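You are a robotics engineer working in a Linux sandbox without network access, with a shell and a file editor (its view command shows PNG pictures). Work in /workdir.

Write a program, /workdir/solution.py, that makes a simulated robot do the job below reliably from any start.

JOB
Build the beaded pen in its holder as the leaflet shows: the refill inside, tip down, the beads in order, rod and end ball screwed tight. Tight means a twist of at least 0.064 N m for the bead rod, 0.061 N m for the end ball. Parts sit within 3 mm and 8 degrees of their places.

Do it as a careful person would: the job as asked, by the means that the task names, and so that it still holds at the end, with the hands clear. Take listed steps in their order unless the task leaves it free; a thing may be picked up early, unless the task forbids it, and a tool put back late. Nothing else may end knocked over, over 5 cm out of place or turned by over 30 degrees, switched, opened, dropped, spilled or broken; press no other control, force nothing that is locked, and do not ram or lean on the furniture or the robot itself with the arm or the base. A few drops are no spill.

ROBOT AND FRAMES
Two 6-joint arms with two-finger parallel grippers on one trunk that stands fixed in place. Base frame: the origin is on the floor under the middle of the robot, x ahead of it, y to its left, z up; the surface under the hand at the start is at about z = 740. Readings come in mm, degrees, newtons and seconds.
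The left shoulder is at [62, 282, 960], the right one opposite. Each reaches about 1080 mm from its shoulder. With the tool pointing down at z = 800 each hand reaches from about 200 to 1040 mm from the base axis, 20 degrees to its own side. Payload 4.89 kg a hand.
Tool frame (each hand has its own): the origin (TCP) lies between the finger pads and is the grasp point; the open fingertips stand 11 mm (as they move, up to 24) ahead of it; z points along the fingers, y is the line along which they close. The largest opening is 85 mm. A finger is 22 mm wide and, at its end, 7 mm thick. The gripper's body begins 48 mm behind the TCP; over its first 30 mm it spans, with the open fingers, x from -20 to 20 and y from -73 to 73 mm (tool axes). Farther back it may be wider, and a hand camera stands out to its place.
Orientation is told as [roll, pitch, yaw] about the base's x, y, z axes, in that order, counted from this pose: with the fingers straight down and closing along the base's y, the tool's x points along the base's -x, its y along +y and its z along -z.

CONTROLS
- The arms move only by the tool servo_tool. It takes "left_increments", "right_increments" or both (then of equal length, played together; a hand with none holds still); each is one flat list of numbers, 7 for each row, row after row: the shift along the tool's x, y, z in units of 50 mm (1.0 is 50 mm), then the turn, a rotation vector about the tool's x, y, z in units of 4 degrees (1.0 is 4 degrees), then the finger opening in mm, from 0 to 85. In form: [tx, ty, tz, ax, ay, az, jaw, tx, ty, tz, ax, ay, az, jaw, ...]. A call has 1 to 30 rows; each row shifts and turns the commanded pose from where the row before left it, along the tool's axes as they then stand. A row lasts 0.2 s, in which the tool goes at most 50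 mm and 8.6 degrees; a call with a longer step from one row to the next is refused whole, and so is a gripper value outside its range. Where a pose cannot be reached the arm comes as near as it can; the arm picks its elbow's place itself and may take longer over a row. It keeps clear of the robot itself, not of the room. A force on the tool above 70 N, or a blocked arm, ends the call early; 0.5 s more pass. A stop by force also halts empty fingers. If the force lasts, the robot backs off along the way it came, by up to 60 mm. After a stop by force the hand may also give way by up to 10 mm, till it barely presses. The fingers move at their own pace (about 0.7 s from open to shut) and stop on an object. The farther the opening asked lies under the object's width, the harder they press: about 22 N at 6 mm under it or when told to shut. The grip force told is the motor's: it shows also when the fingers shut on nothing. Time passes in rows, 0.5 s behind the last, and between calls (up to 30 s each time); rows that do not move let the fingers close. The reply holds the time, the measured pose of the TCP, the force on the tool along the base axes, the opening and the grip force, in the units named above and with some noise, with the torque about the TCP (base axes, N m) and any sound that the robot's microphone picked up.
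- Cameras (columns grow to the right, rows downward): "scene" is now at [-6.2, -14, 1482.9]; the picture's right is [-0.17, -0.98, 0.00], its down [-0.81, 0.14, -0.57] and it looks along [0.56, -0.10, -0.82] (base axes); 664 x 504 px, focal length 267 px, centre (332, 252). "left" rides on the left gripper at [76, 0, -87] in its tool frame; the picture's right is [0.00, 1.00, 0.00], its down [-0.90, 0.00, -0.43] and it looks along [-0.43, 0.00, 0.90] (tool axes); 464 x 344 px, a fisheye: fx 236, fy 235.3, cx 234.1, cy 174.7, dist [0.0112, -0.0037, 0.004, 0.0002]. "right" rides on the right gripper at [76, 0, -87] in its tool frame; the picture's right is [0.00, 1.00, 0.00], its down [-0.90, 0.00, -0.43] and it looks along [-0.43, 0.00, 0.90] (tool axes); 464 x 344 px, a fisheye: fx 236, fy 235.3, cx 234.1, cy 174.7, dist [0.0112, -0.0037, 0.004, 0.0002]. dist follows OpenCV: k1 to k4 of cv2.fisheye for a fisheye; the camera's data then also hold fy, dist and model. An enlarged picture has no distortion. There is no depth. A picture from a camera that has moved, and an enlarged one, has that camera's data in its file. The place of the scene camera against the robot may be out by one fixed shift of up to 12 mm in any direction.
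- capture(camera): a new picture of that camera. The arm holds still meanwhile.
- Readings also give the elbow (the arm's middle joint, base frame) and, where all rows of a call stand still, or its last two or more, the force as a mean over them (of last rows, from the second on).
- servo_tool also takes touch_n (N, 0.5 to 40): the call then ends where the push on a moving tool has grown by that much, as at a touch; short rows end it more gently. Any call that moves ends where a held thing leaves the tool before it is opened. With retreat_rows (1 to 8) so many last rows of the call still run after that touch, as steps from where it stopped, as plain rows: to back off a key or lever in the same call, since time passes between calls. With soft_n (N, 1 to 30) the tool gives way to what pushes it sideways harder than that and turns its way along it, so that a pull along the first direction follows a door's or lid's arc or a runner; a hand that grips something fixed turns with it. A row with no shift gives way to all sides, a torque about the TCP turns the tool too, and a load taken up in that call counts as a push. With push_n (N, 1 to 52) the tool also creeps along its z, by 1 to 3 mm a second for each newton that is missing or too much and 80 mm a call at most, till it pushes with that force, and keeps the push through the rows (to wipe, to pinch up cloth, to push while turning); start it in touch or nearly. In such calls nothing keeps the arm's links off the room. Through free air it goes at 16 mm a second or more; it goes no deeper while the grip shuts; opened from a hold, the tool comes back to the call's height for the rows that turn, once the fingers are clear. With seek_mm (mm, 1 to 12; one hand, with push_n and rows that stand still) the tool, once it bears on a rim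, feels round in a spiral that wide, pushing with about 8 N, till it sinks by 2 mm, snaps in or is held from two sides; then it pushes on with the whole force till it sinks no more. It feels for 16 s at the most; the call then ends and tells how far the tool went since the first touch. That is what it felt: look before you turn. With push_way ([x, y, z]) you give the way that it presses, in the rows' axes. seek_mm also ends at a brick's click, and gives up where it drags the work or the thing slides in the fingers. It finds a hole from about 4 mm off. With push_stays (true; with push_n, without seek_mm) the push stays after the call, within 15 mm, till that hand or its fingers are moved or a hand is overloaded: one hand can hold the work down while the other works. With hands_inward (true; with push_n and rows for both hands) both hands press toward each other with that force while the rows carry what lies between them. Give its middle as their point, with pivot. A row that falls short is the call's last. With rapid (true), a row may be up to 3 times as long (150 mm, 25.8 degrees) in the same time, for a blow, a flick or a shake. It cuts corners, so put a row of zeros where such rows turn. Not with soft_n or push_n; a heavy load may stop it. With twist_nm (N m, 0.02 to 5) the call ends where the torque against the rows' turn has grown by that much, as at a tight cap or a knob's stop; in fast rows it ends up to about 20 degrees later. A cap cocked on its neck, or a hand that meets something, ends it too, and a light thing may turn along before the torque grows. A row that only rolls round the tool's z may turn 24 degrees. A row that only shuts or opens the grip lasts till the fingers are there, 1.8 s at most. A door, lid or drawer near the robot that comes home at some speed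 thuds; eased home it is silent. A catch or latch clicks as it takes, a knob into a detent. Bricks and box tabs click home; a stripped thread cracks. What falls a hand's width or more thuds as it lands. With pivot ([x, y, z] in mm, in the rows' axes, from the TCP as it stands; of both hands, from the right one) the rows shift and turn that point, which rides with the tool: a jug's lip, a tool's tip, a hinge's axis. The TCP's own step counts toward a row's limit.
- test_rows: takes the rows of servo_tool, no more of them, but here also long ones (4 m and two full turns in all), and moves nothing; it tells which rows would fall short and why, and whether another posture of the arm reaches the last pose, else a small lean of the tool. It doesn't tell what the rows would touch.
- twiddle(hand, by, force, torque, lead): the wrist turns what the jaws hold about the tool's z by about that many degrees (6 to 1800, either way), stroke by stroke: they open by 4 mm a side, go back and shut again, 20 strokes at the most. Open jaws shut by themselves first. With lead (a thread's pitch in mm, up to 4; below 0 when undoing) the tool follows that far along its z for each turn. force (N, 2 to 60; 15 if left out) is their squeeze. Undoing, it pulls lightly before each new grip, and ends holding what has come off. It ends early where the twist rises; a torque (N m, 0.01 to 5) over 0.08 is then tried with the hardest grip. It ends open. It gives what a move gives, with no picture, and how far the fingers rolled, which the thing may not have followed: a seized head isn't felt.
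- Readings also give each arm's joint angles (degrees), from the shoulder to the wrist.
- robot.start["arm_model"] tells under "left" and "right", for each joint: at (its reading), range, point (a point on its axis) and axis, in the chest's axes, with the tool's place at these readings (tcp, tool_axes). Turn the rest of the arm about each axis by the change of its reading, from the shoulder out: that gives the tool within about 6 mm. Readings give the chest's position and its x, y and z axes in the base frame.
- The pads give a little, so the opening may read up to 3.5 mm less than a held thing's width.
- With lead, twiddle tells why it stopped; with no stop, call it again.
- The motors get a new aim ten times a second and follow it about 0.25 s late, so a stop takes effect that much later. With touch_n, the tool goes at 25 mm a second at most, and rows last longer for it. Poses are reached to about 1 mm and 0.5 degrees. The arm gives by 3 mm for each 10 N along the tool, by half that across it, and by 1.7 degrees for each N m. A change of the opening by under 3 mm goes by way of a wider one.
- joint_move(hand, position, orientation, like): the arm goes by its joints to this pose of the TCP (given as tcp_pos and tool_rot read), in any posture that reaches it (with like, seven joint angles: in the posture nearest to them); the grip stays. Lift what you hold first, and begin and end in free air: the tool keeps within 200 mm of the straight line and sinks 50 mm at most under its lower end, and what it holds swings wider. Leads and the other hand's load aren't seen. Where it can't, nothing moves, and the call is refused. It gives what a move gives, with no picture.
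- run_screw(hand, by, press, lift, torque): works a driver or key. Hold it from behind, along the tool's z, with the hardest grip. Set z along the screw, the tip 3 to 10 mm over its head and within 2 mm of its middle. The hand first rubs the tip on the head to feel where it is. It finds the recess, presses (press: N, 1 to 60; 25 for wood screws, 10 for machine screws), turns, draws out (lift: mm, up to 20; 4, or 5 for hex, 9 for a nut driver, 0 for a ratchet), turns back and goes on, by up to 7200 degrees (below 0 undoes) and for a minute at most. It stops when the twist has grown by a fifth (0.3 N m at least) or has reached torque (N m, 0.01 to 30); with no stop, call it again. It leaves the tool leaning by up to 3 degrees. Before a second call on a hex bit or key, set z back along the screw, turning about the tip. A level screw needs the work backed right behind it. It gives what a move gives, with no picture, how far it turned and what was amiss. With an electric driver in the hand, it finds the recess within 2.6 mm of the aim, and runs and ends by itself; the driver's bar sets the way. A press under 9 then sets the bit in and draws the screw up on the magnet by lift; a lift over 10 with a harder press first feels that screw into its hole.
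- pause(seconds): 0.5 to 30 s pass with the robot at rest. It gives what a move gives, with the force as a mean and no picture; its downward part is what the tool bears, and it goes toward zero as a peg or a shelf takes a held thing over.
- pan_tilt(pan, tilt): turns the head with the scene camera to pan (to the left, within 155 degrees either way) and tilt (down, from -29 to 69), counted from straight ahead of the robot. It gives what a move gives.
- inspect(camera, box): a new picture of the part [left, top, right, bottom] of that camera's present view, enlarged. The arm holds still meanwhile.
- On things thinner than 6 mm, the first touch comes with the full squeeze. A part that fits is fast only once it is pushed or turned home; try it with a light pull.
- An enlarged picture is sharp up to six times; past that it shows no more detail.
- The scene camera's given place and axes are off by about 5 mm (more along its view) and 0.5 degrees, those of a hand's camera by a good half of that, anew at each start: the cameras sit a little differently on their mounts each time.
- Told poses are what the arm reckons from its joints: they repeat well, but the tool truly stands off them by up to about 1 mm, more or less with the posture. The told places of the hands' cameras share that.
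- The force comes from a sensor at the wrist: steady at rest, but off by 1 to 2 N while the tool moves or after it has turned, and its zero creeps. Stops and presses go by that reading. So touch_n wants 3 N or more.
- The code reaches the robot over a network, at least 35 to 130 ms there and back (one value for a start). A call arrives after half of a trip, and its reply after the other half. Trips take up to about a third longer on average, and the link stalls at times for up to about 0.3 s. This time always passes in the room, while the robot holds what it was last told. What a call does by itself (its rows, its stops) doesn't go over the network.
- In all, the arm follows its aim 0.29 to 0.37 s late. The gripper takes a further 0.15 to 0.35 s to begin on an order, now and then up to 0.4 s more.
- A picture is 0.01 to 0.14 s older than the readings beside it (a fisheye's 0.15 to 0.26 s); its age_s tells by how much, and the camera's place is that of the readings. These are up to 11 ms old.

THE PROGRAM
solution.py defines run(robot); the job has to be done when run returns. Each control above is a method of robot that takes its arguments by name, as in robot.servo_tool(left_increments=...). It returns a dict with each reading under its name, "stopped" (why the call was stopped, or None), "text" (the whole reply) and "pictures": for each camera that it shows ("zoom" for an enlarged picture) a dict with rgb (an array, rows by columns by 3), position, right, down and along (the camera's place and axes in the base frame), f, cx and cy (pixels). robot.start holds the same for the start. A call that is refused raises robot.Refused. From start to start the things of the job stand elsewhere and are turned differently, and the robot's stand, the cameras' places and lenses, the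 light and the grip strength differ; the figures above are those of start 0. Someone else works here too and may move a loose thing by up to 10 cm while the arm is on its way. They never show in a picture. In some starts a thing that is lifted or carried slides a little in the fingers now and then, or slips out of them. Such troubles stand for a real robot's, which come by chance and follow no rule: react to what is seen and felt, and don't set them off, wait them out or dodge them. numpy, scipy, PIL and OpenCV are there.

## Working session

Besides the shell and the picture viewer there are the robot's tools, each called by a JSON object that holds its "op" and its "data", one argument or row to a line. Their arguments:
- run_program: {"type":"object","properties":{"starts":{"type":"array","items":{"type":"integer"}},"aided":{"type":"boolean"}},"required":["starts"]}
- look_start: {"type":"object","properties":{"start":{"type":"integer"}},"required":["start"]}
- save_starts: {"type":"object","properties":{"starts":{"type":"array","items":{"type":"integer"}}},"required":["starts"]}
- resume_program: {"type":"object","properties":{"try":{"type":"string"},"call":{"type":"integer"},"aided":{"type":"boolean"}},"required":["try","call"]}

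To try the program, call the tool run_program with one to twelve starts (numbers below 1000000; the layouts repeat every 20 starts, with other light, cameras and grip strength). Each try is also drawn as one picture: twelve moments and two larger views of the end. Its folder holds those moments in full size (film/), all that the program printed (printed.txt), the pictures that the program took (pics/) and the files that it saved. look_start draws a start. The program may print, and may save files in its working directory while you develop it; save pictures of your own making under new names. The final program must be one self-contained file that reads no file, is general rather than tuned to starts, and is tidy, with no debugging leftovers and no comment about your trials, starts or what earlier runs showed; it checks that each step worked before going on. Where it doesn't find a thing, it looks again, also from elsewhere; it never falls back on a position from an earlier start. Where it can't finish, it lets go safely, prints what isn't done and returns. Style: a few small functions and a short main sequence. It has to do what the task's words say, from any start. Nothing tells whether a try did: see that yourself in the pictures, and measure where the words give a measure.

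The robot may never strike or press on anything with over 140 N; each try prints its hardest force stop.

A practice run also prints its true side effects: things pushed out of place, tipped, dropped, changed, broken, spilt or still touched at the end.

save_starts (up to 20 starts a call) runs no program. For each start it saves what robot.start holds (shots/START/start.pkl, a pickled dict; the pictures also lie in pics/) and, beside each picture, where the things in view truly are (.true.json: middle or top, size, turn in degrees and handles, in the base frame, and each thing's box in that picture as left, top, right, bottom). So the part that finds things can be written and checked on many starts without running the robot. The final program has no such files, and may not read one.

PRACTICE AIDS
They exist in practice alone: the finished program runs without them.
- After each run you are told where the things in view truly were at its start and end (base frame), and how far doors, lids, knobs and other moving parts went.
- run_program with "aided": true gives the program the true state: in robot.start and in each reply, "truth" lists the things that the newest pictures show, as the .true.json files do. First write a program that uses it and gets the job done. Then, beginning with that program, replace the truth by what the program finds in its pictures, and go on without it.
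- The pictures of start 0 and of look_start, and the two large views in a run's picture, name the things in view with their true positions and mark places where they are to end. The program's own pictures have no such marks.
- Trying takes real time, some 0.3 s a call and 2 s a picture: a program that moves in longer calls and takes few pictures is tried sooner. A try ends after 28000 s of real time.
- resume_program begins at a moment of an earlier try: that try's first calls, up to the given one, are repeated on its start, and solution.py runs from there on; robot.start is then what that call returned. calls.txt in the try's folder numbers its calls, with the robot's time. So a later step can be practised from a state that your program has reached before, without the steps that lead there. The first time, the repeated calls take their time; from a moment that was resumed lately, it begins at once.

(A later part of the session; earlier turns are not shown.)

{"op": "run_program", "data": {
  "starts": [1,4,16,21,23,26,27,28,30,31,33,35],
  "aided": false
}}

```text
start 1: the program ran to its end; ended at 768 s after 464 calls; force stops 0; side effects: none; picture: runs/044_start1/film.png
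truly, at the start (base frame, mm): pen barrel middle [451.0, 155.0, 785.0], turned -55.0 degrees; ink refill middle [478.0, 119.0, 785.0], turned -55.0 degrees; pink bead middle [568.0, -159.0, 747.0], turned 4.0 degrees; gold spacer middle [634.0, -169.0, 757.0], turned -60.0 degrees; dotted bead middle [480.0, -114.0, 748.0], turned -173.0 degrees; gold spacer middle [724.0, -225.0, 757.0], turned -60.0 degrees; yellow bead middle [519.0, 16.0, 747.0], turned -29.0 degrees; bead rod middle [503.0, 80.0, 790.0], turned -55.0 degrees; end ball middle [657.0, -209.0, 760.0], turned -60.0 degrees; pen parts rack middle [477.0, 118.0, 758.0], turned -55.0 degrees; beaded pen leaflet middle [742.0, 138.0, 873.0], turned -53.0 degrees; purple bead middle [681.0, -250.0, 761.0], turned -60.0 degrees; green tape middle [823.0, -372.0, 749.0], turned -155.0 degrees; eraser middle [876.0, -319.0, 748.0], turned -37.0 degrees; bead board middle [700.0, -184.0, 749.0], turned -60.0 degrees; club box left front ear middle [881.0, -442.0, 741.0], turned to -0.0 degrees (shut 90.0, open 0.0)
truly, at the end (base frame, mm): pen barrel middle [600.0, 6.0, 787.0], turned -50.0 degrees; pink bead middle [568.0, -159.0, 747.0], turned 4.0 degrees; gold spacer middle [634.0, -169.0, 757.0], turned -60.0 degrees; dotted bead middle [480.0, -114.0, 748.0], turned -173.0 degrees; gold spacer middle [724.0, -225.0, 757.0], turned -60.0 degrees; yellow bead middle [519.0, 16.0, 747.0], turned -29.0 degrees; bead rod middle [600.0, 6.0, 864.0], turned -20.0 degrees; end ball middle [625.0, 37.0, 746.0], turned -84.0 degrees; beaded pen leaflet middle [742.0, 138.0, 873.0], turned -53.0 degrees; pen parts rack middle [477.0, 118.0, 758.0], turned -55.0 degrees; green bead middle [677.0, -144.0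, 761.0], turned -60.0 degrees; bead board middle [701.0, -184.0, 749.0], turned -60.0 degrees; purple bead middle [681.0, -250.0, 761.0], turned -60.0 degrees
truly, parts that move: club box left front ear turns from 90 (shut) to 0 (open) degrees: -0 at the start, -0 to -0 on the way, -0 at the end; club box left side turns from 90 (shut) to 0 (open) degrees: 0 at the start, 0 to 0 on the way, 0 at the end
Not done: pink bead, first spacer, dotted bead, second spacer, yellow bead, end ball - the end ball could not be put in its place
END built 3 troubles 10 calls 464 time 767.6 real 1370 cpu 158 rod37 rod20 rod50

start 4: the program ran to its end; ended at 728 s after 368 calls; force stops 0; side effects: none; picture: runs/044_start4/film.png
truly, at the start (base frame, mm): pen barrel middle [472.0, 288.0, 785.0], turned -39.0 degrees; ink refill middle [509.0, 261.0, 785.0], turned -39.0 degrees; pink bead middle [378.0, 111.0, 747.0], turned 151.0 degrees; gold spacer middle [509.0, -25.0, 757.0], turned -55.0 degrees; dotted bead middle [657.0, 91.0, 748.0], turned -107.0 degrees; gold spacer middle [604.0, -73.0, 757.0], turned -55.0 degrees; yellow bead middle [607.0, -153.0, 747.0], turned 43.0 degrees; bead rod middle [544.0, 231.0, 790.0], turned -39.0 degrees; end ball middle [536.0, -63.0, 760.0], turned -55.0 degrees; beaded pen leaflet middle [723.0, 343.0, 873.0], turned -34.0 degrees; purple bead middle [563.0, -102.0, 761.0], turned -55.0 degrees; pen parts rack middle [507.0, 260.0, 758.0], turned -39.0 degrees; bead board middle [577.0, -35.0, 749.0], turned -55.0 degrees; green bead middle [550.0, 4.0, 761.0], turned -55.0 degrees; green tape middle [788.0, -266.0, 749.0], turned -155.0 degrees; eraser middle [841.0, -213.0, 748.0], turned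 -37.0 degrees
truly, at the end (base frame, mm): pen barrel middle [565.0, 112.0, 787.0], turned -49.0 degrees; ink refill middle [564.0, 112.0, 800.0], turned -51.0 degrees; pink bead middle [378.0, 111.0, 747.0], turned 151.0 degrees; gold spacer middle [509.0, -25.0, 757.0], turned -55.0 degrees; dotted bead middle [657.0, 91.0, 748.0], turned -107.0 degrees; gold spacer middle [604.0, -73.0, 757.0], turned -55.0 degrees; yellow bead middle [607.0, -153.0, 747.0], turned 43.0 degrees; bead rod middle [565.0, 112.0, 864.0], turned -1.0 degrees; end ball middle [565.0, 112.0, 908.0], turned 30.0 degrees; green bead middle [550.0, 4.0, 761.0], turned -55.0 degrees; pen parts rack middle [507.0, 260.0, 758.0], turned -39.0 degrees; bead board middle [577.0, -35.0, 749.0], turned -55.0 degrees; purple bead middle [563.0, -102.0, 761.0], turned -55.0 degrees; beaded pen leaflet middle [723.0, 343.0, 873.0], turned -34.0 degrees
truly, parts that move: club box left front ear turns from 90 (shut) to 0 (open) degrees: -0 at the start, -0 to -0 on the way, -0 at the end
END built 4 troubles 2 calls 368 time 728.3 real 1301 cpu 45 rod27 rod27 all187 all170

start 16: the program did not end by itself; ended at 343 s after 204 calls; force stops 0; side effects: none; picture: runs/044_start16/film.png
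truly, at the start (base frame, mm): pen barrel middle [473.0, 131.0, 785.0], turned -81.0 degrees; ink refill middle [481.0, 86.0, 785.0], turned -81.0 degrees; pink bead middle [671.0, -161.0, 747.0], turned -128.0 degrees; dotted bead middle [590.0, -54.0, 748.0], turned 101.0 degrees; yellow bead middle [546.0, -11.0, 747.0], turned 88.0 degrees; bead rod middle [487.0, 40.0, 790.0], turned -81.0 degrees; pen parts rack middle [480.0, 87.0, 758.0], turned -81.0 degrees; beaded pen leaflet middle [845.0, 195.0, 873.0], turned -32.0 degrees; purple bead middle [722.0, -135.0, 761.0], turned -58.0 degrees; green bead middle [714.0, -29.0, 761.0], turned -58.0 degrees; bead board middle [740.0, -68.0, 749.0], turned -58.0 degrees
truly, at the end (base frame, mm): pen barrel middle [671.0, 77.0, 787.0], turned -109.0 degrees; ink refill middle [672.0, 77.0, 800.0], turned -75.0 degrees; pink bead middle [671.0, -161.0, 747.0], turned -128.0 degrees; gold spacer middle [672.0, -55.0, 757.0], turned -58.0 degrees; dotted bead middle [590.0, -54.0, 748.0], turned 101.0 degrees; gold spacer middle [765.0, -108.0, 757.0], turned -58.0 degrees; yellow bead middle [546.0, -11.0, 747.0], turned 88.0 degrees; bead rod middle [671.0, 77.0, 864.0], turned -45.0 degrees; end ball middle [697.0, -95.0, 760.0], turned -58.0 degrees; green bead middle [714.0, -29.0, 761.0], turned -58.0 degrees; purple bead middle [722.0, -135.0, 761.0], turned -58.0 degrees; bead board middle [740.0, -68.0, 749.0], turned -58.0 degrees; beaded pen leaflet middle [845.0, 195.0, 873.0], turned -32.0 degrees; eraser middle [947.0, -248.0, 748.0], turned -37.0 degrees; green tape middle [894.0, -301.0, 749.0], turned -155.0 degrees; notepad middle [1000.0, -195.0, 748.0], turned -49.0 degrees
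truly, parts that move: club box left front ear turns from 90 (shut) to 0 (open) degrees: -0 at the start, -0 to -0 on the way, -0 at the end; club box left side turns from 90 (shut) to 0 (open) degrees: 0 at the start, 0 to 0 on the way, 0 at the end; club box left back ear turns from 90 (shut) to 0 (open) degrees: 0 at the start, 0 to 0 on the way, 0 at the end

start 21: the program ran to its end; ended at 867 s after 511 calls; force stops 0; side effects: none; picture: runs/044_start21/film.png
truly, at the start (base frame, mm): pen barrel middle [451.0, 155.0, 785.0], turned -55.0 degrees; ink refill middle [478.0, 119.0, 785.0], turned -55.0 degrees; pink bead middle [568.0, -159.0, 747.0], turned 4.0 degrees; gold spacer middle [634.0, -169.0, 757.0], turned -60.0 degrees; dotted bead middle [480.0, -114.0, 748.0], turned -173.0 degrees; yellow bead middle [519.0, 16.0, 747.0], turned -29.0 degrees; bead rod middle [503.0, 80.0, 790.0], turned -55.0 degrees; end ball middle [657.0, -209.0, 760.0], turned -60.0 degrees; purple bead middle [681.0, -250.0, 761.0], turned -60.0 degrees; green bead middle [677.0, -144.0, 761.0], turned -60.0 degrees; bead board middle [700.0, -184.0, 749.0], turned -60.0 degrees; pen parts rack middle [477.0, 118.0, 758.0], turned -55.0 degrees; beaded pen leaflet middle [742.0, 138.0, 873.0], turned -53.0 degrees; green tape middle [823.0, -372.0, 749.0], turned -155.0 degrees; eraser middle [876.0, -319.0, 748.0], turned -37.0 degrees; club box left front ear middle [881.0, -442.0, 741.0], turned to -0.0 degrees (shut 90.0, open 0.0)
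truly, at the end (base frame, mm): pen barrel middle [600.0, 6.0, 787.0], turned -49.0 degrees; ink refill middle [600.0, 7.0, 800.0], turned -64.0 degrees; pink bead middle [568.0, -159.0, 747.0], turned 4.0 degrees; gold spacer middle [634.0, -169.0, 757.0], turned -60.0 degrees; dotted bead middle [480.0, -114.0, 748.0], turned -173.0 degrees; gold spacer middle [724.0, -225.0, 757.0], turned -60.0 degrees; yellow bead middle [519.0, 16.0, 747.0], turned -29.0 degrees; bead rod middle [600.0, 6.0, 864.0], turned -21.0 degrees; end ball middle [600.0, 6.0, 908.0], turned 99.0 degrees; beaded pen leaflet middle [742.0, 138.0, 873.0], turned -53.0 degrees; green bead middle [677.0, -144.0, 761.0], turned -60.0 degrees; bead board middle [700.0, -184.0, 749.0], turned -60.0 degrees; purple bead middle [681.0, -250.0, 761.0], turned -60.0 degrees; pen parts rack middle [477.0, 118.0, 758.0], turned -55.0 degrees
truly, parts that move: club box left front ear turns from 90 (shut) to 0 (open) degrees: -0 at the start, -0 to -0 on the way, -0 at the end; club box left side turns from 90 (shut) to 0 (open) degrees: 0 at the start, 0 to 0 on the way, 0 at the end
END built 4 troubles 3 calls 511 time 867.1 real 1531 cpu 72 rod17 rod23 rod27 rod20 rod27 all123 all127

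start 23: the program ran to its end; ended at 2832 s after 1048 calls; force stops 0; side effects: none; picture: runs/044_start23/film.png
truly, at the start (base frame, mm): pen barrel middle [413.0, 25.0, 785.0], turned -41.0 degrees; ink refill middle [449.0, -4.0, 785.0], turned -41.0 degrees; pink bead middle [800.0, -131.0, 747.0], turned -124.0 degrees; gold spacer middle [610.0, -29.0, 757.0], turned -62.0 degrees; dotted bead middle [832.0, -100.0, 748.0], turned 105.0 degrees; gold spacer middle [698.0, -89.0, 757.0], turned -62.0 degrees; yellow bead middle [561.0, 123.0, 747.0], turned -140.0 degrees; bead rod middle [483.0, -35.0, 790.0], turned -41.0 degrees; end ball middle [632.0, -70.0, 760.0], turned -62.0 degrees; purple bead middle [653.0, -112.0, 761.0], turned -62.0 degrees; beaded pen leaflet middle [748.0, 241.0, 873.0], turned -32.0 degrees; green tape middle [823.0, -301.0, 749.0], turned -155.0 degrees; pen parts rack middle [447.0, -4.0, 758.0], turned -41.0 degrees; green bead middle [654.0, -6.0, 761.0], turned -62.0 degrees; eraser middle [876.0, -248.0, 748.0], turned -37.0 degrees; bead board middle [676.0, -47.0, 749.0], turned -62.0 degrees
truly, at the end (base frame, mm): pen barrel middle [600.0, 77.0, 787.0], turned -48.0 degrees; ink refill middle [600.0, 76.0, 800.0], turned -40.0 degrees; pink bead middle [800.0, -131.0, 747.0], turned -124.0 degrees; gold spacer middle [610.0, -29.0, 757.0], turned -62.0 degrees; dotted bead middle [832.0, -100.0, 748.0], turned 105.0 degrees; gold spacer middle [698.0, -89.0, 757.0], turned -62.0 degrees; yellow bead middle [561.0, 123.0, 747.0], turned -140.0 degrees; bead rod middle [601.0, 77.0, 864.0], turned 0.0 degrees; end ball middle [601.0, 77.0, 908.0], turned -14.0 degrees; beaded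 pen leaflet middle [748.0, 241.0, 873.0], turned -32.0 degrees; green bead middle [654.0, -6.0, 761.0], turned -62.0 degrees; bead board middle [676.0, -47.0, 749.0], turned -62.0 degrees; purple bead middle [653.0, -112.0, 761.0], turned -62.0 degrees; pen parts rack middle [448.0, -4.0, 758.0], turned -41.0 degrees
truly, parts that move: club box left front ear turns from 90 (shut) to 0 (open) degrees: -0 at the start, -0 to -0 on the way, -0 at the end; club box left side turns from 90 (shut) to 0 (open) degrees: 0 at the start, 0 to 0 on the way, 0 at the end
Not done: pink bead, first spacer, dotted bead, second spacer, yellow bead, end ball - the end ball could not be put in its place
END built 3 troubles 3 calls 1048 time 2831.5 real 4657 cpu 41 rod27 rod20 rod40 all37 all40 all27 all23 all30 all30 all33 all37 all33 all23 all27 all33 all27 all27 all27 all33 all27 all33 all27 all27 all33 all27 all30 all27 all40 all30 all40 all40 all30 all30 all20 all30 all40 all33 all30 all23 all30 all20 all27 all33 all33 all37 all23 all40 all33 all27 all23 all40 all33 all33 all30 all33 all43 all30 all33 all37 all23 all40 all13 all33

start 26: the program ran to its end; ended at 939 s after 556 calls; force stops 0; side effects: none; picture: runs/044_start26/film.png
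truly, at the start (base frame, mm): pen barrel middle [377.0, 268.0, 785.0], turned -96.0 degrees; ink refill middle [373.0, 223.0, 785.0], turned -96.0 degrees; pink bead middle [534.0, -229.0, 747.0], turned 68.0 degrees; gold spacer middle [301.0, 92.0, 757.0], turned -88.0 degrees; dotted bead middle [521.0, 134.0, 748.0], turned -156.0 degrees; gold spacer middle [355.0, 0.0, 757.0], turned -88.0 degrees; yellow bead middle [462.0, -220.0, 747.0], turned 31.0 degrees; bead rod middle [367.0, 177.0, 790.0], turned -96.0 degrees; end ball middle [303.0, 45.0, 760.0], turned -88.0 degrees; notepad middle [519.0, -345.0, 748.0], turned -94.0 degrees; eraser middle [444.0, -345.0, 748.0], turned -82.0 degrees; club box left lid wing middle [598.0, -447.0, 741.0], turned to 0.0 degrees (shut 90.0, open 0.0); club box left back ear middle [521.0, -436.0, 741.0], turned to 0.0 degrees (shut 90.0, open 0.0); blue ribbon spool middle [809.0, -235.0, 754.0], turned 90.0 degrees; pen parts rack middle [372.0, 224.0, 758.0], turned -96.0 degrees; beaded pen leaflet middle [725.0, 84.0, 873.0], turned -95.0 degrees
truly, at the end (base frame, mm): pen barrel middle [479.0, 80.0, 787.0], turned -90.0 degrees; ink refill middle [424.0, 93.0, 743.0], turned 2.0 degrees; pink bead middle [534.0, -229.0, 747.0], turned 68.0 degrees; gold spacer middle [301.0, 92.0, 757.0], turned -88.0 degrees; dotted bead middle [521.0, 134.0, 748.0], turned -156.0 degrees; gold spacer middle [355.0, 0.0, 757.0], turned -88.0 degrees; yellow bead middle [462.0, -220.0, 747.0], turned 31.0 degrees; bead rod middle [367.0, 176.0, 790.0], turned -96.0 degrees; end ball middle [303.0, 45.0, 760.0], turned -88.0 degrees; green bead middle [351.0, 94.0, 761.0], turned -88.0 degrees; pen parts rack middle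 [372.0, 223.0, 758.0], turned -96.0 degrees; bead board middle [353.0, 47.0, 749.0], turned -88.0 degrees; purple bead middle [305.0, -2.0, 761.0], turned -88.0 degrees; beaded pen leaflet middle [725.0, 84.0, 873.0], turned -95.0 degrees
truly, parts that move: club box left lid wing turns from 90 (shut) to 0 (open) degrees: 0 at the start, 0 to 0 on the way, 0 at the end; club box left back ear turns from 90 (shut) to 0 (open) degrees: 0 at the start, 0 to 0 on the way, 0 at the end; club box left side turns from 90 (shut) to 0 (open) degrees: 0 at the start, 0 to 0 on the way, 0 at the end; club box left front ear turns from 90 (shut) to 0 (open) degrees: -0 at the start, -0 to -0 on the way, -0 at the end
Not done: refill, bead rod, pink bead, first spacer, dotted bead, second spacer, yellow bead, end ball - the refill could not be put in its place
END built 1 troubles 10 calls 556 time 939.3 real 1751 cpu 334

start 27: the program ran to its end; ended at 3579 s after 1270 calls; force stops 0; side effects: none; picture: runs/044_start27/film.png
truly, at the start (base frame, mm): pen barrel middle [638.0, 203.0, 785.0], turned -68.0 degrees; ink refill middle [656.0, 161.0, 785.0], turned -68.0 degrees; pink bead middle [784.0, -89.0, 755.0], turned -100.0 degrees; dotted bead middle [779.0, 47.0, 748.0], turned 171.0 degrees; yellow bead middle [795.0, -245.0, 747.0], turned 162.0 degrees; bead rod middle [673.0, 117.0, 790.0], turned -68.0 degrees; purple bead middle [760.0, -226.0, 761.0], turned -62.0 degrees; pen parts rack middle [655.0, 161.0, 758.0], turned -68.0 degrees; green bead middle [761.0, -120.0, 761.0], turned -62.0 degrees; bead board middle [783.0, -161.0, 749.0], turned -62.0 degrees; beaded pen leaflet middle [872.0, 262.0, 873.0], turned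 -33.0 degrees; green tape middle [929.0, -337.0, 749.0], turned -155.0 degrees
truly, at the end (base frame, mm): pen barrel middle [706.0, 42.0, 787.0], turned -108.0 degrees; ink refill middle [706.0, 42.0, 800.0], turned -84.0 degrees; pink bead middle [784.0, -89.0, 755.0], turned -100.0 degrees; dotted bead middle [779.0, 47.0, 748.0], turned 171.0 degrees; yellow bead middle [795.0, -245.0, 747.0], turned 162.0 degrees; bead rod middle [706.0, 42.0, 864.0], turned -35.0 degrees; end ball middle [706.0, 42.0, 908.0], turned -16.0 degrees; pen parts rack middle [656.0, 160.0, 758.0], turned -68.0 degrees; beaded pen leaflet middle [872.0, 262.0, 873.0], turned -33.0 degrees; green bead middle [761.0, -120.0, 761.0], turned -62.0 degrees; bead board middle [783.0, -161.0, 749.0], turned -62.0 degrees; purple bead middle [760.0, -226.0, 761.0], turned -62.0 degrees
truly, parts that move: club box left front ear turns from 90 (shut) to 0 (open) degrees: -0 at the start, -0 to -0 on the way, -0 at the end; club box left side turns from 90 (shut) to 0 (open) degrees: 0 at the start, 0 to 0 on the way, 0 at the end; club box left back ear turns from 90 (shut) to 0 (open) degrees: 0 at the start, 0 to 0 on the way, 0 at the end
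Not done: pink bead, first spacer, dotted bead, second spacer, yellow bead, end ball - the end ball could not be put in its place
END built 3 troubles 2 calls 1270 time 3578.8 real 5935 cpu 36 rod10 rod7 rod33 rod30 all53 all50 all40 all50 all37 all50 all43 all37 all37 all47 all53 all43 all47 all43 all47 all53 all47 all50 all53 all40 all53 all33 all47 all63 all70 all30 all57 all37 all40 all60 all53 all53 all60 all40 all57 all37 all30 all37 all57 all60 all47 all50 all50 all37 all40 all40 all53 all37 all53 all53 all53 all43 all50 all33 all47 all47 all57 all43 all40 all63 all37 all43 all43 all47 all50 all60 all53 all53 all50 all53 all43 all40 all40 all37 all30 all60 all47 all47 all40 all53

start 28: the program ran to its end; ended at 808 s after 496 calls; force stops 0; side effects: none; picture: runs/044_start28/film.png
truly, at the start (base frame, mm): pen barrel middle [345.0, 3.0, 785.0], turned -9.0 degrees; ink refill middle [390.0, -3.0, 785.0], turned -9.0 degrees; pink bead middle [520.0, -216.0, 747.0], turned -97.0 degrees; gold spacer middle [618.0, -187.0, 757.0], turned -48.0 degrees; dotted bead middle [491.0, -122.0, 748.0], turned 135.0 degrees; yellow bead middle [633.0, -265.0, 747.0], turned 111.0 degrees; bead rod middle [436.0, -11.0, 790.0], turned -9.0 degrees; end ball middle [649.0, -222.0, 760.0], turned -48.0 degrees; beaded pen leaflet middle [731.0, 55.0, 873.0], turned -48.0 degrees; purple bead middle [681.0, -257.0, 761.0], turned -48.0 degrees; pen parts rack middle [390.0, -4.0, 758.0], turned -9.0 degrees; green bead middle [655.0, -154.0, 761.0], turned -48.0 degrees; bead board middle [686.0, -188.0, 749.0], turned -48.0 degrees; green tape middle [823.0, -443.0, 749.0], turned -155.0 degrees
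truly, at the end (base frame, mm): pen barrel middle [600.0, -65.0, 788.0], turned 15.0 degrees; ink refill middle [601.0, -65.0, 800.0], turned -4.0 degrees; pink bead middle [520.0, -216.0, 747.0], turned -97.0 degrees; gold spacer middle [618.0, -187.0, 757.0], turned -48.0 degrees; dotted bead middle [491.0, -122.0, 748.0], turned 135.0 degrees; yellow bead middle [633.0, -265.0, 747.0], turned 111.0 degrees; bead rod middle [601.0, -66.0, 864.0], turned 36.0 degrees; end ball middle [637.0, 3.0, 746.0], turned 32.0 degrees; beaded pen leaflet middle [731.0, 55.0, 873.0], turned -48.0 degrees; green bead middle [655.0, -154.0, 761.0], turned -48.0 degrees; pen parts rack middle [390.0, -4.0, 758.0], turned -8.0 degrees; bead board middle [686.0, -188.0, 749.0], turned -48.0 degrees; purple bead middle [681.0, -257.0, 761.0], turned -48.0 degrees
truly, parts that move: club box left front ear turns from 90 (shut) to 0 (open) degrees: -0 at the start, -0 to -0 on the way, -0 at the end; club box left side turns from 90 (shut) to 0 (open) degrees: 0 at the start, 0 to 0 on the way, 0 at the end
Not done: pink bead, first spacer, dotted bead, second spacer, yellow bead, end ball - the end ball could not be put in its place
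END built 3 troubles 8 calls 496 time 807.5 real 1446 cpu 137 rod37 rod33

start 30: the program ran to its end; ended at 742 s after 467 calls; force stops 0; side effects: none; picture: runs/044_start30/film.png
truly, at the start (base frame, mm): pen barrel middle [389.0, 89.0, 785.0], turned -22.0 degrees; ink refill middle [432.0, 73.0, 785.0], turned -22.0 degrees; pink bead middle [737.0, 36.0, 748.0], turned 79.0 degrees; gold spacer middle [579.0, -28.0, 757.0], turned -45.0 degrees; dotted bead middle [722.0, -155.0, 748.0], turned 118.0 degrees; gold spacer middle [681.0, -59.0, 757.0], turned -45.0 degrees; yellow bead middle [503.0, 75.0, 748.0], turned -55.0 degrees; bead rod middle [474.0, 54.0, 790.0], turned -22.0 degrees; end ball middle [612.0, -62.0, 760.0], turned -45.0 degrees; beaded pen leaflet middle [736.0, 227.0, 873.0], turned -37.0 degrees; purple bead middle [645.0, -95.0, 761.0], turned -45.0 degrees; green bead middle [614.0, 7.0, 761.0], turned -45.0 degrees; bead board middle [647.0, -26.0, 749.0], turned -45.0 degrees; pen parts rack middle [431.0, 72.0, 758.0], turned -22.0 degrees; green tape middle [788.0, -266.0, 749.0], turned -155.0 degrees; eraser middle [841.0, -213.0, 748.0], turned -37.0 degrees
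truly, at the end (base frame, mm): pen barrel middle [565.0, 112.0, 787.0], turned -49.0 degrees; ink refill middle [564.0, 113.0, 800.0], turned -24.0 degrees; pink bead middle [737.0, 36.0, 748.0], turned 79.0 degrees; gold spacer middle [579.0, -28.0, 757.0], turned -45.0 degrees; dotted bead middle [722.0, -155.0, 748.0], turned 118.0 degrees; gold spacer middle [681.0, -59.0, 757.0], turned -45.0 degrees; yellow bead middle [503.0, 75.0, 748.0], turned -55.0 degrees; bead rod middle [565.0, 113.0, 864.0], turned 14.0 degrees; end ball middle [565.0, 113.0, 911.0], turned -62.0 degrees; pen parts rack middle [430.0, 72.0, 758.0], turned -22.0 degrees; green bead middle [614.0, 7.0, 761.0], turned -45.0 degrees; beaded pen leaflet middle [736.0, 227.0, 873.0], turned -37.0 degrees; bead board middle [647.0, -26.0, 749.0], turned -45.0 degrees; purple bead middle [645.0, -95.0, 761.0], turned -45.0 degrees
truly, parts that move: club box left side turns from 90 (shut) to 0 (open) degrees: 0 at the start, 0 to 0 on the way, 0 at the end; club box left front ear turns from 90 (shut) to 0 (open) degrees: -0 at the start, -0 to -0 on the way, -0 at the end
Not done: pink bead, first spacer, dotted bead, second spacer, yellow bead, end ball - the end ball could not be put in its place
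END built 3 troubles 3 calls 467 time 741.5 real 1292 cpu 80 rod33 rod47

start 31: the program ran to its end; ended at 629 s after 309 calls; force stops 0; side effects: none; picture: runs/044_start31/film.png
truly, at the start (base frame, mm): pen barrel middle [393.0, 169.0, 785.0], turned -75.0 degrees; ink refill middle [406.0, 125.0, 785.0], turned -75.0 degrees; pink bead middle [332.0, -149.0, 747.0], turned -124.0 degrees; gold spacer middle [433.0, 5.0, 757.0], turned -86.0 degrees; dotted bead middle [544.0, 98.0, 748.0], turned -165.0 degrees; gold spacer middle [489.0, -86.0, 757.0], turned -86.0 degrees; yellow bead middle [329.0, -25.0, 747.0], turned 30.0 degrees; bead rod middle [417.0, 80.0, 790.0], turned -75.0 degrees; end ball middle [436.0, -42.0, 760.0], turned -86.0 degrees; beaded pen leaflet middle [757.0, 137.0, 873.0], turned -91.0 degrees; notepad middle [519.0, -345.0, 748.0], turned -94.0 degrees; purple bead middle [439.0, -89.0, 761.0], turned -86.0 degrees; pen parts rack middle [405.0, 125.0, 758.0], turned -75.0 degrees; eraser middle [444.0, -345.0, 748.0], turned -82.0 degrees; bead board middle [486.0, -39.0, 749.0], turned -86.0 degrees; green bead middle [483.0, 8.0, 761.0], turned -86.0 degrees
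truly, at the end (base frame, mm): pen barrel middle [479.0, 80.0, 787.0], turned -95.0 degrees; ink refill middle [479.0, 80.0, 800.0], turned -82.0 degrees; pink bead middle [332.0, -149.0, 747.0], turned -124.0 degrees; gold spacer middle [433.0, 5.0, 757.0], turned -86.0 degrees; dotted bead middle [544.0, 98.0, 748.0], turned -165.0 degrees; gold spacer middle [489.0, -86.0, 757.0], turned -86.0 degrees; yellow bead middle [329.0, -25.0, 747.0], turned 30.0 degrees; bead rod middle [479.0, 80.0, 864.0], turned -36.0 degrees; end ball middle [479.0, 80.0, 908.0], turned -11.0 degrees; green bead middle [483.0, 8.0, 761.0], turned -86.0 degrees; bead board middle [486.0, -39.0, 749.0], turned -86.0 degrees; purple bead middle [439.0, -89.0, 761.0], turned -86.0 degrees; pen parts rack middle [405.0, 125.0, 758.0], turned -75.0 degrees; beaded pen leaflet middle [757.0, 137.0, 873.0], turned -91.0 degrees
truly, parts that move: club box left back ear turns from 90 (shut) to 0 (open) degrees: 0 at the start, 0 to 0 on the way, 0 at the end
END built 4 troubles 2 calls 309 time 629.2 real 1083 cpu 40 rod33 rod23 rod33 all113 all120

start 33: the program ran to its end; ended at 840 s after 517 calls; force stops 0; side effects: none; picture: runs/044_start33/film.png
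truly, at the start (base frame, mm): pen barrel middle [444.0, -39.0, 785.0], turned -61.0 degrees; ink refill middle [467.0, -79.0, 785.0], turned -61.0 degrees; pink bead middle [348.0, -449.0, 747.0], turned 90.0 degrees; gold spacer middle [398.0, -433.0, 757.0], turned -81.0 degrees; dotted bead middle [560.0, -355.0, 748.0], turned 141.0 degrees; gold spacer middle [463.0, -517.0, 757.0], turned -81.0 degrees; yellow bead middle [343.0, -370.0, 747.0], turned -16.0 degrees; bead rod middle [489.0, -120.0, 790.0], turned -61.0 degrees; end ball middle [406.0, -479.0, 760.0], turned -81.0 degrees; purple bead middle [413.0, -525.0, 761.0], turned -81.0 degrees; green bead middle [447.0, -425.0, 761.0], turned -81.0 degrees; bead board middle [455.0, -471.0, 749.0], turned -81.0 degrees; pen parts rack middle [466.0, -79.0, 758.0], turned -61.0 degrees; eraser middle [444.0, -695.0, 748.0], turned -82.0 degrees; notepad middle [519.0, -695.0, 748.0], turned -94.0 degrees; green tape middle [369.0, -695.0, 749.0], turned 160.0 degrees
truly, at the end (base frame, mm): pen barrel middle [479.0, -270.0, 787.0], turned -95.0 degrees; pink bead middle [348.0, -449.0, 747.0], turned 90.0 degrees; gold spacer middle [398.0, -433.0, 757.0], turned -81.0 degrees; dotted bead middle [560.0, -355.0, 748.0], turned 141.0 degrees; gold spacer middle [463.0, -517.0, 757.0], turned -81.0 degrees; yellow bead middle [343.0, -370.0, 747.0], turned -16.0 degrees; bead rod middle [479.0, -270.0, 864.0], turned -24.0 degrees; end ball middle [466.0, -80.0, 782.0], turned 48.0 degrees; pen parts rack middle [466.0, -78.0, 758.0], turned -61.0 degrees; green bead middle [447.0, -425.0, 761.0], turned -81.0 degrees; bead board middle [455.0, -471.0, 749.0], turned -81.0 degrees; beaded pen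 leaflet middle [771.0, -252.0, 873.0], turned -81.0 degrees; purple bead middle [413.0, -525.0, 761.0], turned -81.0 degrees
truly, parts that move: club box left side turns from 90 (shut) to 0 (open) degrees: 0 at the start, 0 to 0 on the way, 0 at the end; club box left front ear turns from 90 (shut) to 0 (open) degrees: -0 at the start, -0 to -0 on the way, -0 at the end; club box left back ear turns from 90 (shut) to 0 (open) degrees: 0 at the start, 0 to 0 on the way, 0 at the end
Not done: pink bead, first spacer, dotted bead, second spacer, yellow bead, end ball - the end ball could not be put in its place
END built 3 troubles 3 calls 517 time 839.6 real 1430 cpu 96 rod23 rod50 rod40

start 35: the program ran to its end; ended at 511 s after 228 calls; force stops 0; side effects: none; picture: runs/044_start35/film.png
truly, at the start (base frame, mm): pen barrel middle [421.0, 217.0, 785.0], turned -32.0 degrees; ink refill middle [461.0, 194.0, 785.0], turned -32.0 degrees; pink bead middle [674.0, -12.0, 747.0], turned -105.0 degrees; gold spacer middle [620.0, -131.0, 757.0], turned -31.0 degrees; dotted bead middle [496.0, -117.0, 748.0], turned -97.0 degrees; gold spacer middle [726.0, -136.0, 757.0], turned -31.0 degrees; yellow bead middle [810.0, -39.0, 748.0], turned -49.0 degrees; bead rod middle [499.0, 168.0, 790.0], turned -32.0 degrees; end ball middle [660.0, -155.0, 760.0], turned -31.0 degrees; beaded pen leaflet middle [687.0, 225.0, 873.0], turned -49.0 degrees; purple bead middle [701.0, -179.0, 761.0], turned -31.0 degrees; pen parts rack middle [459.0, 193.0, 758.0], turned -32.0 degrees; green bead middle [645.0, -88.0, 761.0], turned -31.0 degrees; bead board middle [686.0, -112.0, 749.0], turned -31.0 degrees; green tape middle [788.0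, -337.0, 749.0], turned -155.0 degrees; eraser middle [841.0, -284.0, 748.0], turned -37.0 degrees
truly, at the end (base frame, mm): pen barrel middle [565.0, 42.0, 787.0], turned -50.0 degrees; pink bead middle [674.0, -12.0, 747.0], turned -105.0 degrees; gold spacer middle [620.0, -131.0, 757.0], turned -31.0 degrees; dotted bead middle [496.0, -117.0, 748.0], turned -97.0 degrees; gold spacer middle [726.0, -136.0, 757.0], turned -31.0 degrees; bead rod middle [565.0, 42.0, 864.0], turned 6.0 degrees; end ball middle [565.0, 42.0, 908.0], turned -6.0 degrees; beaded pen leaflet middle [687.0, 225.0, 873.0], turned -49.0 degrees; pen parts rack middle [459.0, 193.0, 758.0], turned -32.0 degrees; green bead middle [645.0, -88.0, 761.0], turned -31.0 degrees; bead board middle [686.0, -112.0, 749.0], turned -31.0 degrees; purple bead middle [700.0, -179.0, 761.0], turned -31.0 degrees
truly, parts that move: club box left front ear turns from 90 (shut) to 0 (open) degrees: -0 at the start, -0 to -0 on the way, -0 at the end; club box left side turns from 90 (shut) to 0 (open) degrees: 0 at the start, 0 to 0 on the way, 0 at the end
END built 4 troubles 1 calls 228 time 510.5 real 855 cpu 27 rod17 rod37 rod30 all107 all110
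```

```bash
cd /workdir && cp dev/final_043.py solution.py; echo "--- 16"; tail -5 runs/044_start16/printed.txt; tail -8 runs/044_start16/log.txt | cut -c1-220; tail -4 runs/044_start16/calls.txt; for n in 23 27; do echo "--- $n"; grep -v cannot runs/044_start$n/log.txt | awk '/add end ball/{f=1} f' | grep -v "tint\|fit_bead" | cut -c1-230 | head -62; grep -c crack runs/044_start$n/log.txt; done
```

```text
--- 16
  TROUBLE in find end ball [188]: it is not to be seen
end ball: it is not to be seen
[190] on_pen end ball
    fit72 on_pen m=0.12 at [667.05  77.36 904.43] tilt 0.1 d [-5.01 -0.06 -3.49] [ 0.1  0.  -0. ]
    RISE end ball inf lean 0.2 
[196] find end ball
[196] survey end ball
    cannot row 14, 15, 16, 17, 18 (row 14: joint 3 at its end (1 is at the shoulder); short by 12.0 mm and 7.0 d
201 342.4 s inspect
202 342.5 s inspect
203 342.6 s inspect
204 342.7 s inspect
--- 23
[164] add end ball
[164] find end ball
  TROUBLE in find end ball [182]: it is not to be seen
end ball: it is not to be seen
[184] on_pen end ball
    fit61 on_pen m=0.24 at [595.84  78.11 904.48] tilt 0.0 d [-4.89  1.29 -3.86] [-0.  0.  0.]
    RISE end ball inf lean 0.0 
[190] find end ball
[190] survey end ball
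    survey 62 wood [ 0.17 -0.36  5.06]
[203] pick end ball
    fit64 pick m=0.47 at [632.45 -71.01 759.67] tilt 0.0 d [ 0.55 -0.35  0.  ] [0. 0. 0.]
    tool [632.   -70.83 801.07] yaw 60 tilt 0 w 12.8 held [ 0.13  0.   16.9 ] [ 0.01 -0.   -1.  ] foot [  -7.66 -151.05   38.85]
[209] insert end ball
  DROP end ball at row 0 of 9 [627.27 -49.28 830.2 ]
  TROUBLE in insert end ball [212]: dropped on purpose
end ball: dropped on purpose
[214] on_pen end ball
    fit65 on_pen m=0.22 at [603.4   76.81 913.23] tilt 0.1 d [ 2.67 -0.01  4.89] [-0.1  0.   0. ]
    RISE end ball inf lean 0.0 
[220] find end ball
[220] survey end ball
    survey 66 wood [ 0.16 -0.35  5.35]
[233] pick end ball
    fit68 pick m=0.43 at [631.28 -70.85 759.33] tilt 0.0 d [-0.54 -0.46  0.  ] [0. 0. 0.]
    tool [631.43 -70.9  800.93] yaw 40 tilt 0 w 12.8 held [ 0.33  0.   16.81] [-0.  0. -1.] foot [  -8.39 -150.89   38.81]
[239] insert end ball
    fit69 measure_held m=0.76 at [601.28  78.37 928.63] tilt 0.3 d [-1.35 -0.18  1.41] [-0.   0.  -0.1]
    fit70 measure_mouth m=0.67 at [600.62  76.91 907.91] tilt 0.0 d [-0.11  0.09 -0.03] [0. 0. 0.]
    ! 245 TOUCH [] [600.3   76.21 927.04] F [-0.3, 0.2, 0.5] w 12.8
    tool [600.3   76.21 927.04] yaw 98 tilt 0 w 12.8 held [-1.2  -0.33 18.32] [-0. -0. -1.] foot [  0.01   0.5  163.28]
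[245] catch_thread end ball
[248] on_pen end ball
    fit71 on_pen m=0.76 at [601.57  77.29 909.94] tilt 0.1 d [0.95 0.38 1.61] [-0.1  0.1  0. ]
    RISE end ball 2.61 lean 0.4 
[254] tighten end ball
    ! 258 None ['fingers rolled: 1140.0', 'strokes: 7'] [601.34  76.46 928.47] F [-1.6, 1.9, 5.0] w 19.6
    ! 259 the twist at the wrist rose to the torque asked for ['fingers rolled: 145.0', 'strokes: 3'] [601.34  76.16 927.97] F [-2.0, 1.9, 4.1] w 19.6
[259] stroke end ball
    TWIST 0.037
[271] stroke end ball
    TWIST 0.040
[283] stroke end ball
    TWIST 0.027
[295] stroke end ball
    TWIST 0.023
[307] stroke end ball
    TWIST 0.030
[319] stroke end ball
    TWIST 0.030
[331] stroke end ball
    TWIST 0.033
[343] stroke end ball
    TWIST 0.037
[355] stroke end ball
    TWIST 0.033
[367] stroke end ball
    TWIST 0.023
end ball: holds a twist of 0.037 N m
    tight False
[381] on_pen end ball
    fit72 on_pen m=0.72 at [600.41  76.81 907.16] tilt 0.3 d [-1.15 -0.48 -1.17] [ 0.  -0.1 -0. ]
0
--- 27
[177] add end ball
[177] find end ball
[195] pick end ball
    fit61 pick m=0.47 at [ 738.72 -184.23  759.31] tilt 0.0 d [ 0.27 -0.23  0.  ] [0. 0. 0.]
    tool [ 738.97 -184.57  800.74] yaw 60 tilt 0 w 12.8 held [-0.03 -0.   17.42] [-0.   -0.01 -1.  ] foot [ -26.31 -227.73   38.58]
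[201] insert end ball
  DROP end ball at row 12 of 12 [705.58  41.9  947.48]
  TROUBLE in insert end ball [204]: dropped on purpose
end ball: dropped on purpose
[206] on_pen end ball
    fit62 on_pen m=0.92 at [705.83  43.57 910.06] tilt 0.2 d [0.11 1.59 2.  ] [-0.   0.1  0. ]
    RISE end ball 3.0 lean 0.5 
[212] tighten end ball
    ! 216 None ['fingers rolled: 1140.0', 'strokes: 7'] [705.32  45.14 927.13] F [5.0, 2.1, 8.9] w 19.2
    ! 217 the twist at the wrist rose to the torque asked for ['fingers rolled: 309.0', 'strokes: 4'] [705.32  44.14 926.83] F [3.5, 1.5, 6.5] w 19.5
[217] stroke end ball
    TWIST 0.053
[229] stroke end ball
    TWIST 0.050
[241] stroke end ball
    TWIST 0.040
[253] stroke end ball
    TWIST 0.050
[265] stroke end ball
    TWIST 0.037
[277] stroke end ball
    TWIST 0.050
[289] stroke end ball
    TWIST 0.043
[301] stroke end ball
    TWIST 0.037
[313] stroke end ball
    TWIST 0.037
[325] stroke end ball
    TWIST 0.047
end ball: holds a twist of 0.050 N m
    tight False
[339] on_pen end ball
    fit63 on_pen m=0.94 at [706.06  42.3  907.13] tilt 0.6 d [ 0.22 -1.25 -0.91] [-0.  -0.1  0. ]
    RISE end ball 0.08 lean 0.1 
[345] tighten end ball
    ! 349 the twist at the wrist rose to the torque asked for ['fingers rolled: 26.0', 'strokes: 2'] [706.07  42.22 930.67] F [0.2, 0.1, 1.3] w 19.2
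[349] stroke end ball
    TWIST 0.053
[361] stroke end ball
    TWIST 0.043
[373] stroke end ball
    TWIST 0.047
[385] stroke end ball
    TWIST 0.043
[397] stroke end ball
    TWIST 0.047
[409] stroke end ball
    TWIST 0.053
[421] stroke end ball
    TWIST 0.047
[433] stroke end ball
    TWIST 0.050
[445] stroke end ball
    TWIST 0.053
[457] stroke end ball
    TWIST 0.040
0
```

```bash
cd /workdir && ls -la runs/044_start16 | grep -v "fit0" ; tail -12 runs/044_start16/calls.txt; cat runs/044_start16/printed.txt; dmesg 2>/dev/null | tail -5; free -g; cat /sys/fs/cgroup/memory.max /sys/fs/cgroup/memory.events /sys/fs/cgroup/memory.peak 2>/dev/null; df -h /workdir | tail -1; nproc; echo; for d in runs/04[0-2]_start*; do echo "$d $(grep -h '^END' $d/log.txt 2>/dev/null | sed 's/.*cpu [0-9]*//')"; done | grep all; echo; grep -v cannot runs/044_start26/log.txt | grep -E "^\[|TROUBLE|!|fit_fallen|fit_standing" | cut -c1-170 | sed -n 12,60p
```

```text
total 3200
drwxr-xr-x   4 agent agent    4096 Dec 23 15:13 .
drwxr-xr-x 188 agent agent    4096 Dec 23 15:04 ..
-rw-r--r--   1 agent agent    4204 Jan  1  1970 calls.txt
drwxr-xr-x   2 agent agent    4096 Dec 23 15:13 film
-rw-r--r--   1 agent agent 1360402 Jan  1  1970 film.png
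-rw-r--r--   1 agent agent   10359 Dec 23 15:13 log.txt
drwxr-xr-x   2 agent agent    4096 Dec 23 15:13 pics
-rw-r--r--   1 agent agent       0 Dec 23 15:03 printed.txt
-rw-r--r--   1 agent agent   71653 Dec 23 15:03 solution.py
-rw-r--r--   1 agent agent   35451 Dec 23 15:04 state038.pkl.gz
-rw-r--r--   1 agent agent   35350 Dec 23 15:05 state067.pkl.gz
-rw-r--r--   1 agent agent   35087 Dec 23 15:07 state095.pkl.gz
-rw-r--r--   1 agent agent   34739 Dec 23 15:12 state170.pkl.gz
193 333.1 s inspect
194 333.3 s test_rows
195 337.0 s servo_tool
196 337.1 s inspect
197 337.4 s test_rows
198 337.5 s test_rows
199 342.2 s servo_tool
200 342.3 s inspect
201 342.4 s inspect
202 342.5 s inspect
203 342.6 s inspect
204 342.7 s inspect
               total        used        free      shared  buff/cache   available
Mem:               3           0           3           0           0           3
Swap:              0           0           0
/dev/vda        252G  7.0G   75G   9% /
2

runs/042_start11  rod90 rod110 all77 all77
runs/042_start15  rod73 rod140 rod123 all103 all120
runs/042_start6  rod83 rod103 all70 all123 all93
runs/042_start9  rod57 rod57 rod60 rod57 rod53 rod43 rod50 rod43 rod50 rod80 rod73 rod53 rod70 rod80 rod50 rod43 rod60 rod67 rod30 rod90 all97 all100

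[71] add refill
[71] find refill
    fit44 fit_standing m=0.92 at [373.2  221.89 819.78] tilt 2.0 d [-1.21 -1.33  0.39] [ 1.1  1.6 -0. ]
[77] pick refill
[83] insert refill
    ! 86 stopped in row 10 (right hand): the held thing left the tool; the commanded pose is now the measured one ['heard: thud'] [477.62  79.43 950.1 ] F [0.1, 0.3, 0.3]
  TROUBLE in insert refill [86]: stopped in row 10 (right hand): the held thing left the tool; the commanded pose is now the measured one
[88] on_pen refill
[94] find refill
[94] survey refill
    fit49 fit_fallen m=0.59 at [423.16  92.3  742.31] tilt 90.8 d [-0.27 -1.64  0.83] [-0.1 -0.3 -0.7]
    fit50 fit_fallen m=0.58 at [423.15  92.29 742.31] tilt 90.7 d [-0.28 -1.65  0.84] [-0.2 -0.2 -0.5]
    fit51 fit_fallen m=0.59 at [423.16  92.3  742.32] tilt 90.8 d [-0.27 -1.63  0.83] [-0.1 -0.3 -0.8]
    fit52 fit_fallen m=0.51 at [423.49  84.01 742.1 ] tilt 89.3 d [-0.31 -1.72 -1.48] [-0.2 -0.2  1.6]
    fit53 fit_fallen m=0.51 at [423.51  84.   742.08] tilt 89.3 d [-0.3  -1.75 -1.46] [-0.2 -0.2  0.4]
    fit54 fit_fallen m=0.52 at [423.49  84.   742.1 ] tilt 89.3 d [-0.32 -1.72 -1.47] [-0.2 -0.2  1. ]
    fit55 fit_fallen m=0.59 at [423.16  92.3  742.32] tilt 90.8 d [0. 0. 0.] [-0.  0. -0.]
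    fit56 fit_fallen m=0.52 at [423.49  84.   742.1 ] tilt 89.3 d [0. 0. 0.] [ 0. -0.  0.]
[120] pick refill
  TROUBLE in pick refill [120]: there is no room to grip it
[122] on_pen refill
[128] find refill
[128] survey refill
    fit60 fit_fallen m=0.67 at [422.17  91.57 743.94] tilt 88.6 d [-0.79  0.12  1.57] [ 0.1 -0.9 -1.3]
    fit61 fit_fallen m=0.67 at [422.16  91.58 743.95] tilt 88.7 d [-0.8   0.12  1.57] [ 0.1 -0.8 -1. ]
    fit62 fit_fallen m=0.67 at [422.17  91.58 743.97] tilt 88.7 d [-0.79  0.14  1.57] [ 0.1 -0.9 -1.4]
    fit63 fit_fallen m=0.67 at [422.38  83.28 744.29] tilt 91.2 d [-0.95  0.26 -0.72] [ 0.2 -0.8  0.4]
    fit64 fit_fallen m=0.68 at [422.36  83.29 744.3 ] tilt 91.3 d [-0.97  0.27 -0.74] [ 0.2 -0.8  0.1]
    fit65 fit_fallen m=0.67 at [422.37  83.29 744.26] tilt 91.2 d [-0.96  0.23 -0.74] [ 0.2 -0.8 -0.1]
    fit66 fit_fallen m=0.67 at [422.17  91.58 743.97] tilt 88.7 d [0. 0. 0.] [-0. -0.  0.]
    fit67 fit_fallen m=0.68 at [422.36  83.29 744.3 ] tilt 91.3 d [0. 0. 0.] [ 0.  0. -0.]
    fit87 fit_fallen m=0.48 at [281.98  27.73 746.83] tilt 89.9 d [-2.08 -0.66 -1.78] [0.  0.5 0.3]
    fit88 fit_fallen m=0.48 at [281.98  27.75 746.81] tilt 89.9 d [-2.08 -0.67 -1.79] [0.  0.4 0. ]
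    fit89 fit_fallen m=0.49 at [281.99  27.66 746.82] tilt 89.9 d [-2.07 -0.67 -1.71] [ 0.   0.5 -0.5]
    fit90 fit_fallen m=0.49 at [282.41  16.71 746.88] tilt 90.1 d [-2.02 -0.63 -1.34] [ 0.1  0.3 -0.2]
    fit91 fit_fallen m=0.49 at [282.42  16.63 746.87] tilt 90.1 d [-2.01 -0.64 -1.27] [0.  0.2 0.3]
    fit92 fit_fallen m=0.49 at [282.42  16.71 746.88] tilt 90.1 d [-2.02 -0.64 -1.35] [ 0.   0.3 -0.3]
    fit93 fit_fallen m=0.48 at [281.99  27.66 746.82] tilt 89.9 d [0. 0. 0.] [ 0.  0. -0.]
    fit94 fit_fallen m=0.49 at [282.42  16.63 746.87] tilt 90.1 d [0. 0. 0.] [ 0.  0. -0.]
    fit96 fit_fallen m=0.47 at [281.39  41.96 746.78] tilt 89.9 d [-1.99 -0.03 -0.46] [-0.2  0.3  0.4]
    fit97 fit_fallen m=0.47 at [281.4   41.66 746.82] tilt 89.9 d [-1.99  0.01 -0.16] [-0.1  0.3 -0.2]
    fit98 fit_fallen m=0.47 at [281.41  41.92 746.79] tilt 89.9 d [-1.97 -0.02 -0.42] [-0.2  0.3  0.5]
    fit99 fit_fallen m=0.49 at [281.37  31.22 745.52] tilt 90.3 d [-2.36 -1.3  -0.33] [-0.3  0.3  0.9]
    fit100 fit_fallen m=0.51 at [281.41  31.12 745.64] tilt 90.6 d [-2.33 -1.18 -0.22] [-0.7  0.3  0.7]
    fit101 fit_fallen m=0.50 at [281.4   31.12 745.64] tilt 90.6 d [-2.34 -1.18 -0.23] [-0.6  0.3  0.8]
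    fit102 fit_fallen m=0.48 at [281.4   41.66 746.82] tilt 89.9 d [0. 0. 0.] [ 0.  0. -0.]
    fit103 fit_fallen m=0.51 at [281.41  31.12 745.64] tilt 90.6 d [0. 0. 0.] [0. 0. 0.]
    fit105 fit_fallen m=0.54 at [345.05 -20.36 744.77] tilt 89.6 d [-0.84 -1.47  0.7 ] [-0.5 -0.5 -0.7]
    fit106 fit_fallen m=0.54 at [345.02 -20.36 744.78] tilt 89.7 d [-0.83 -1.48  0.72] [-0.6 -0.7 -1.8]
```

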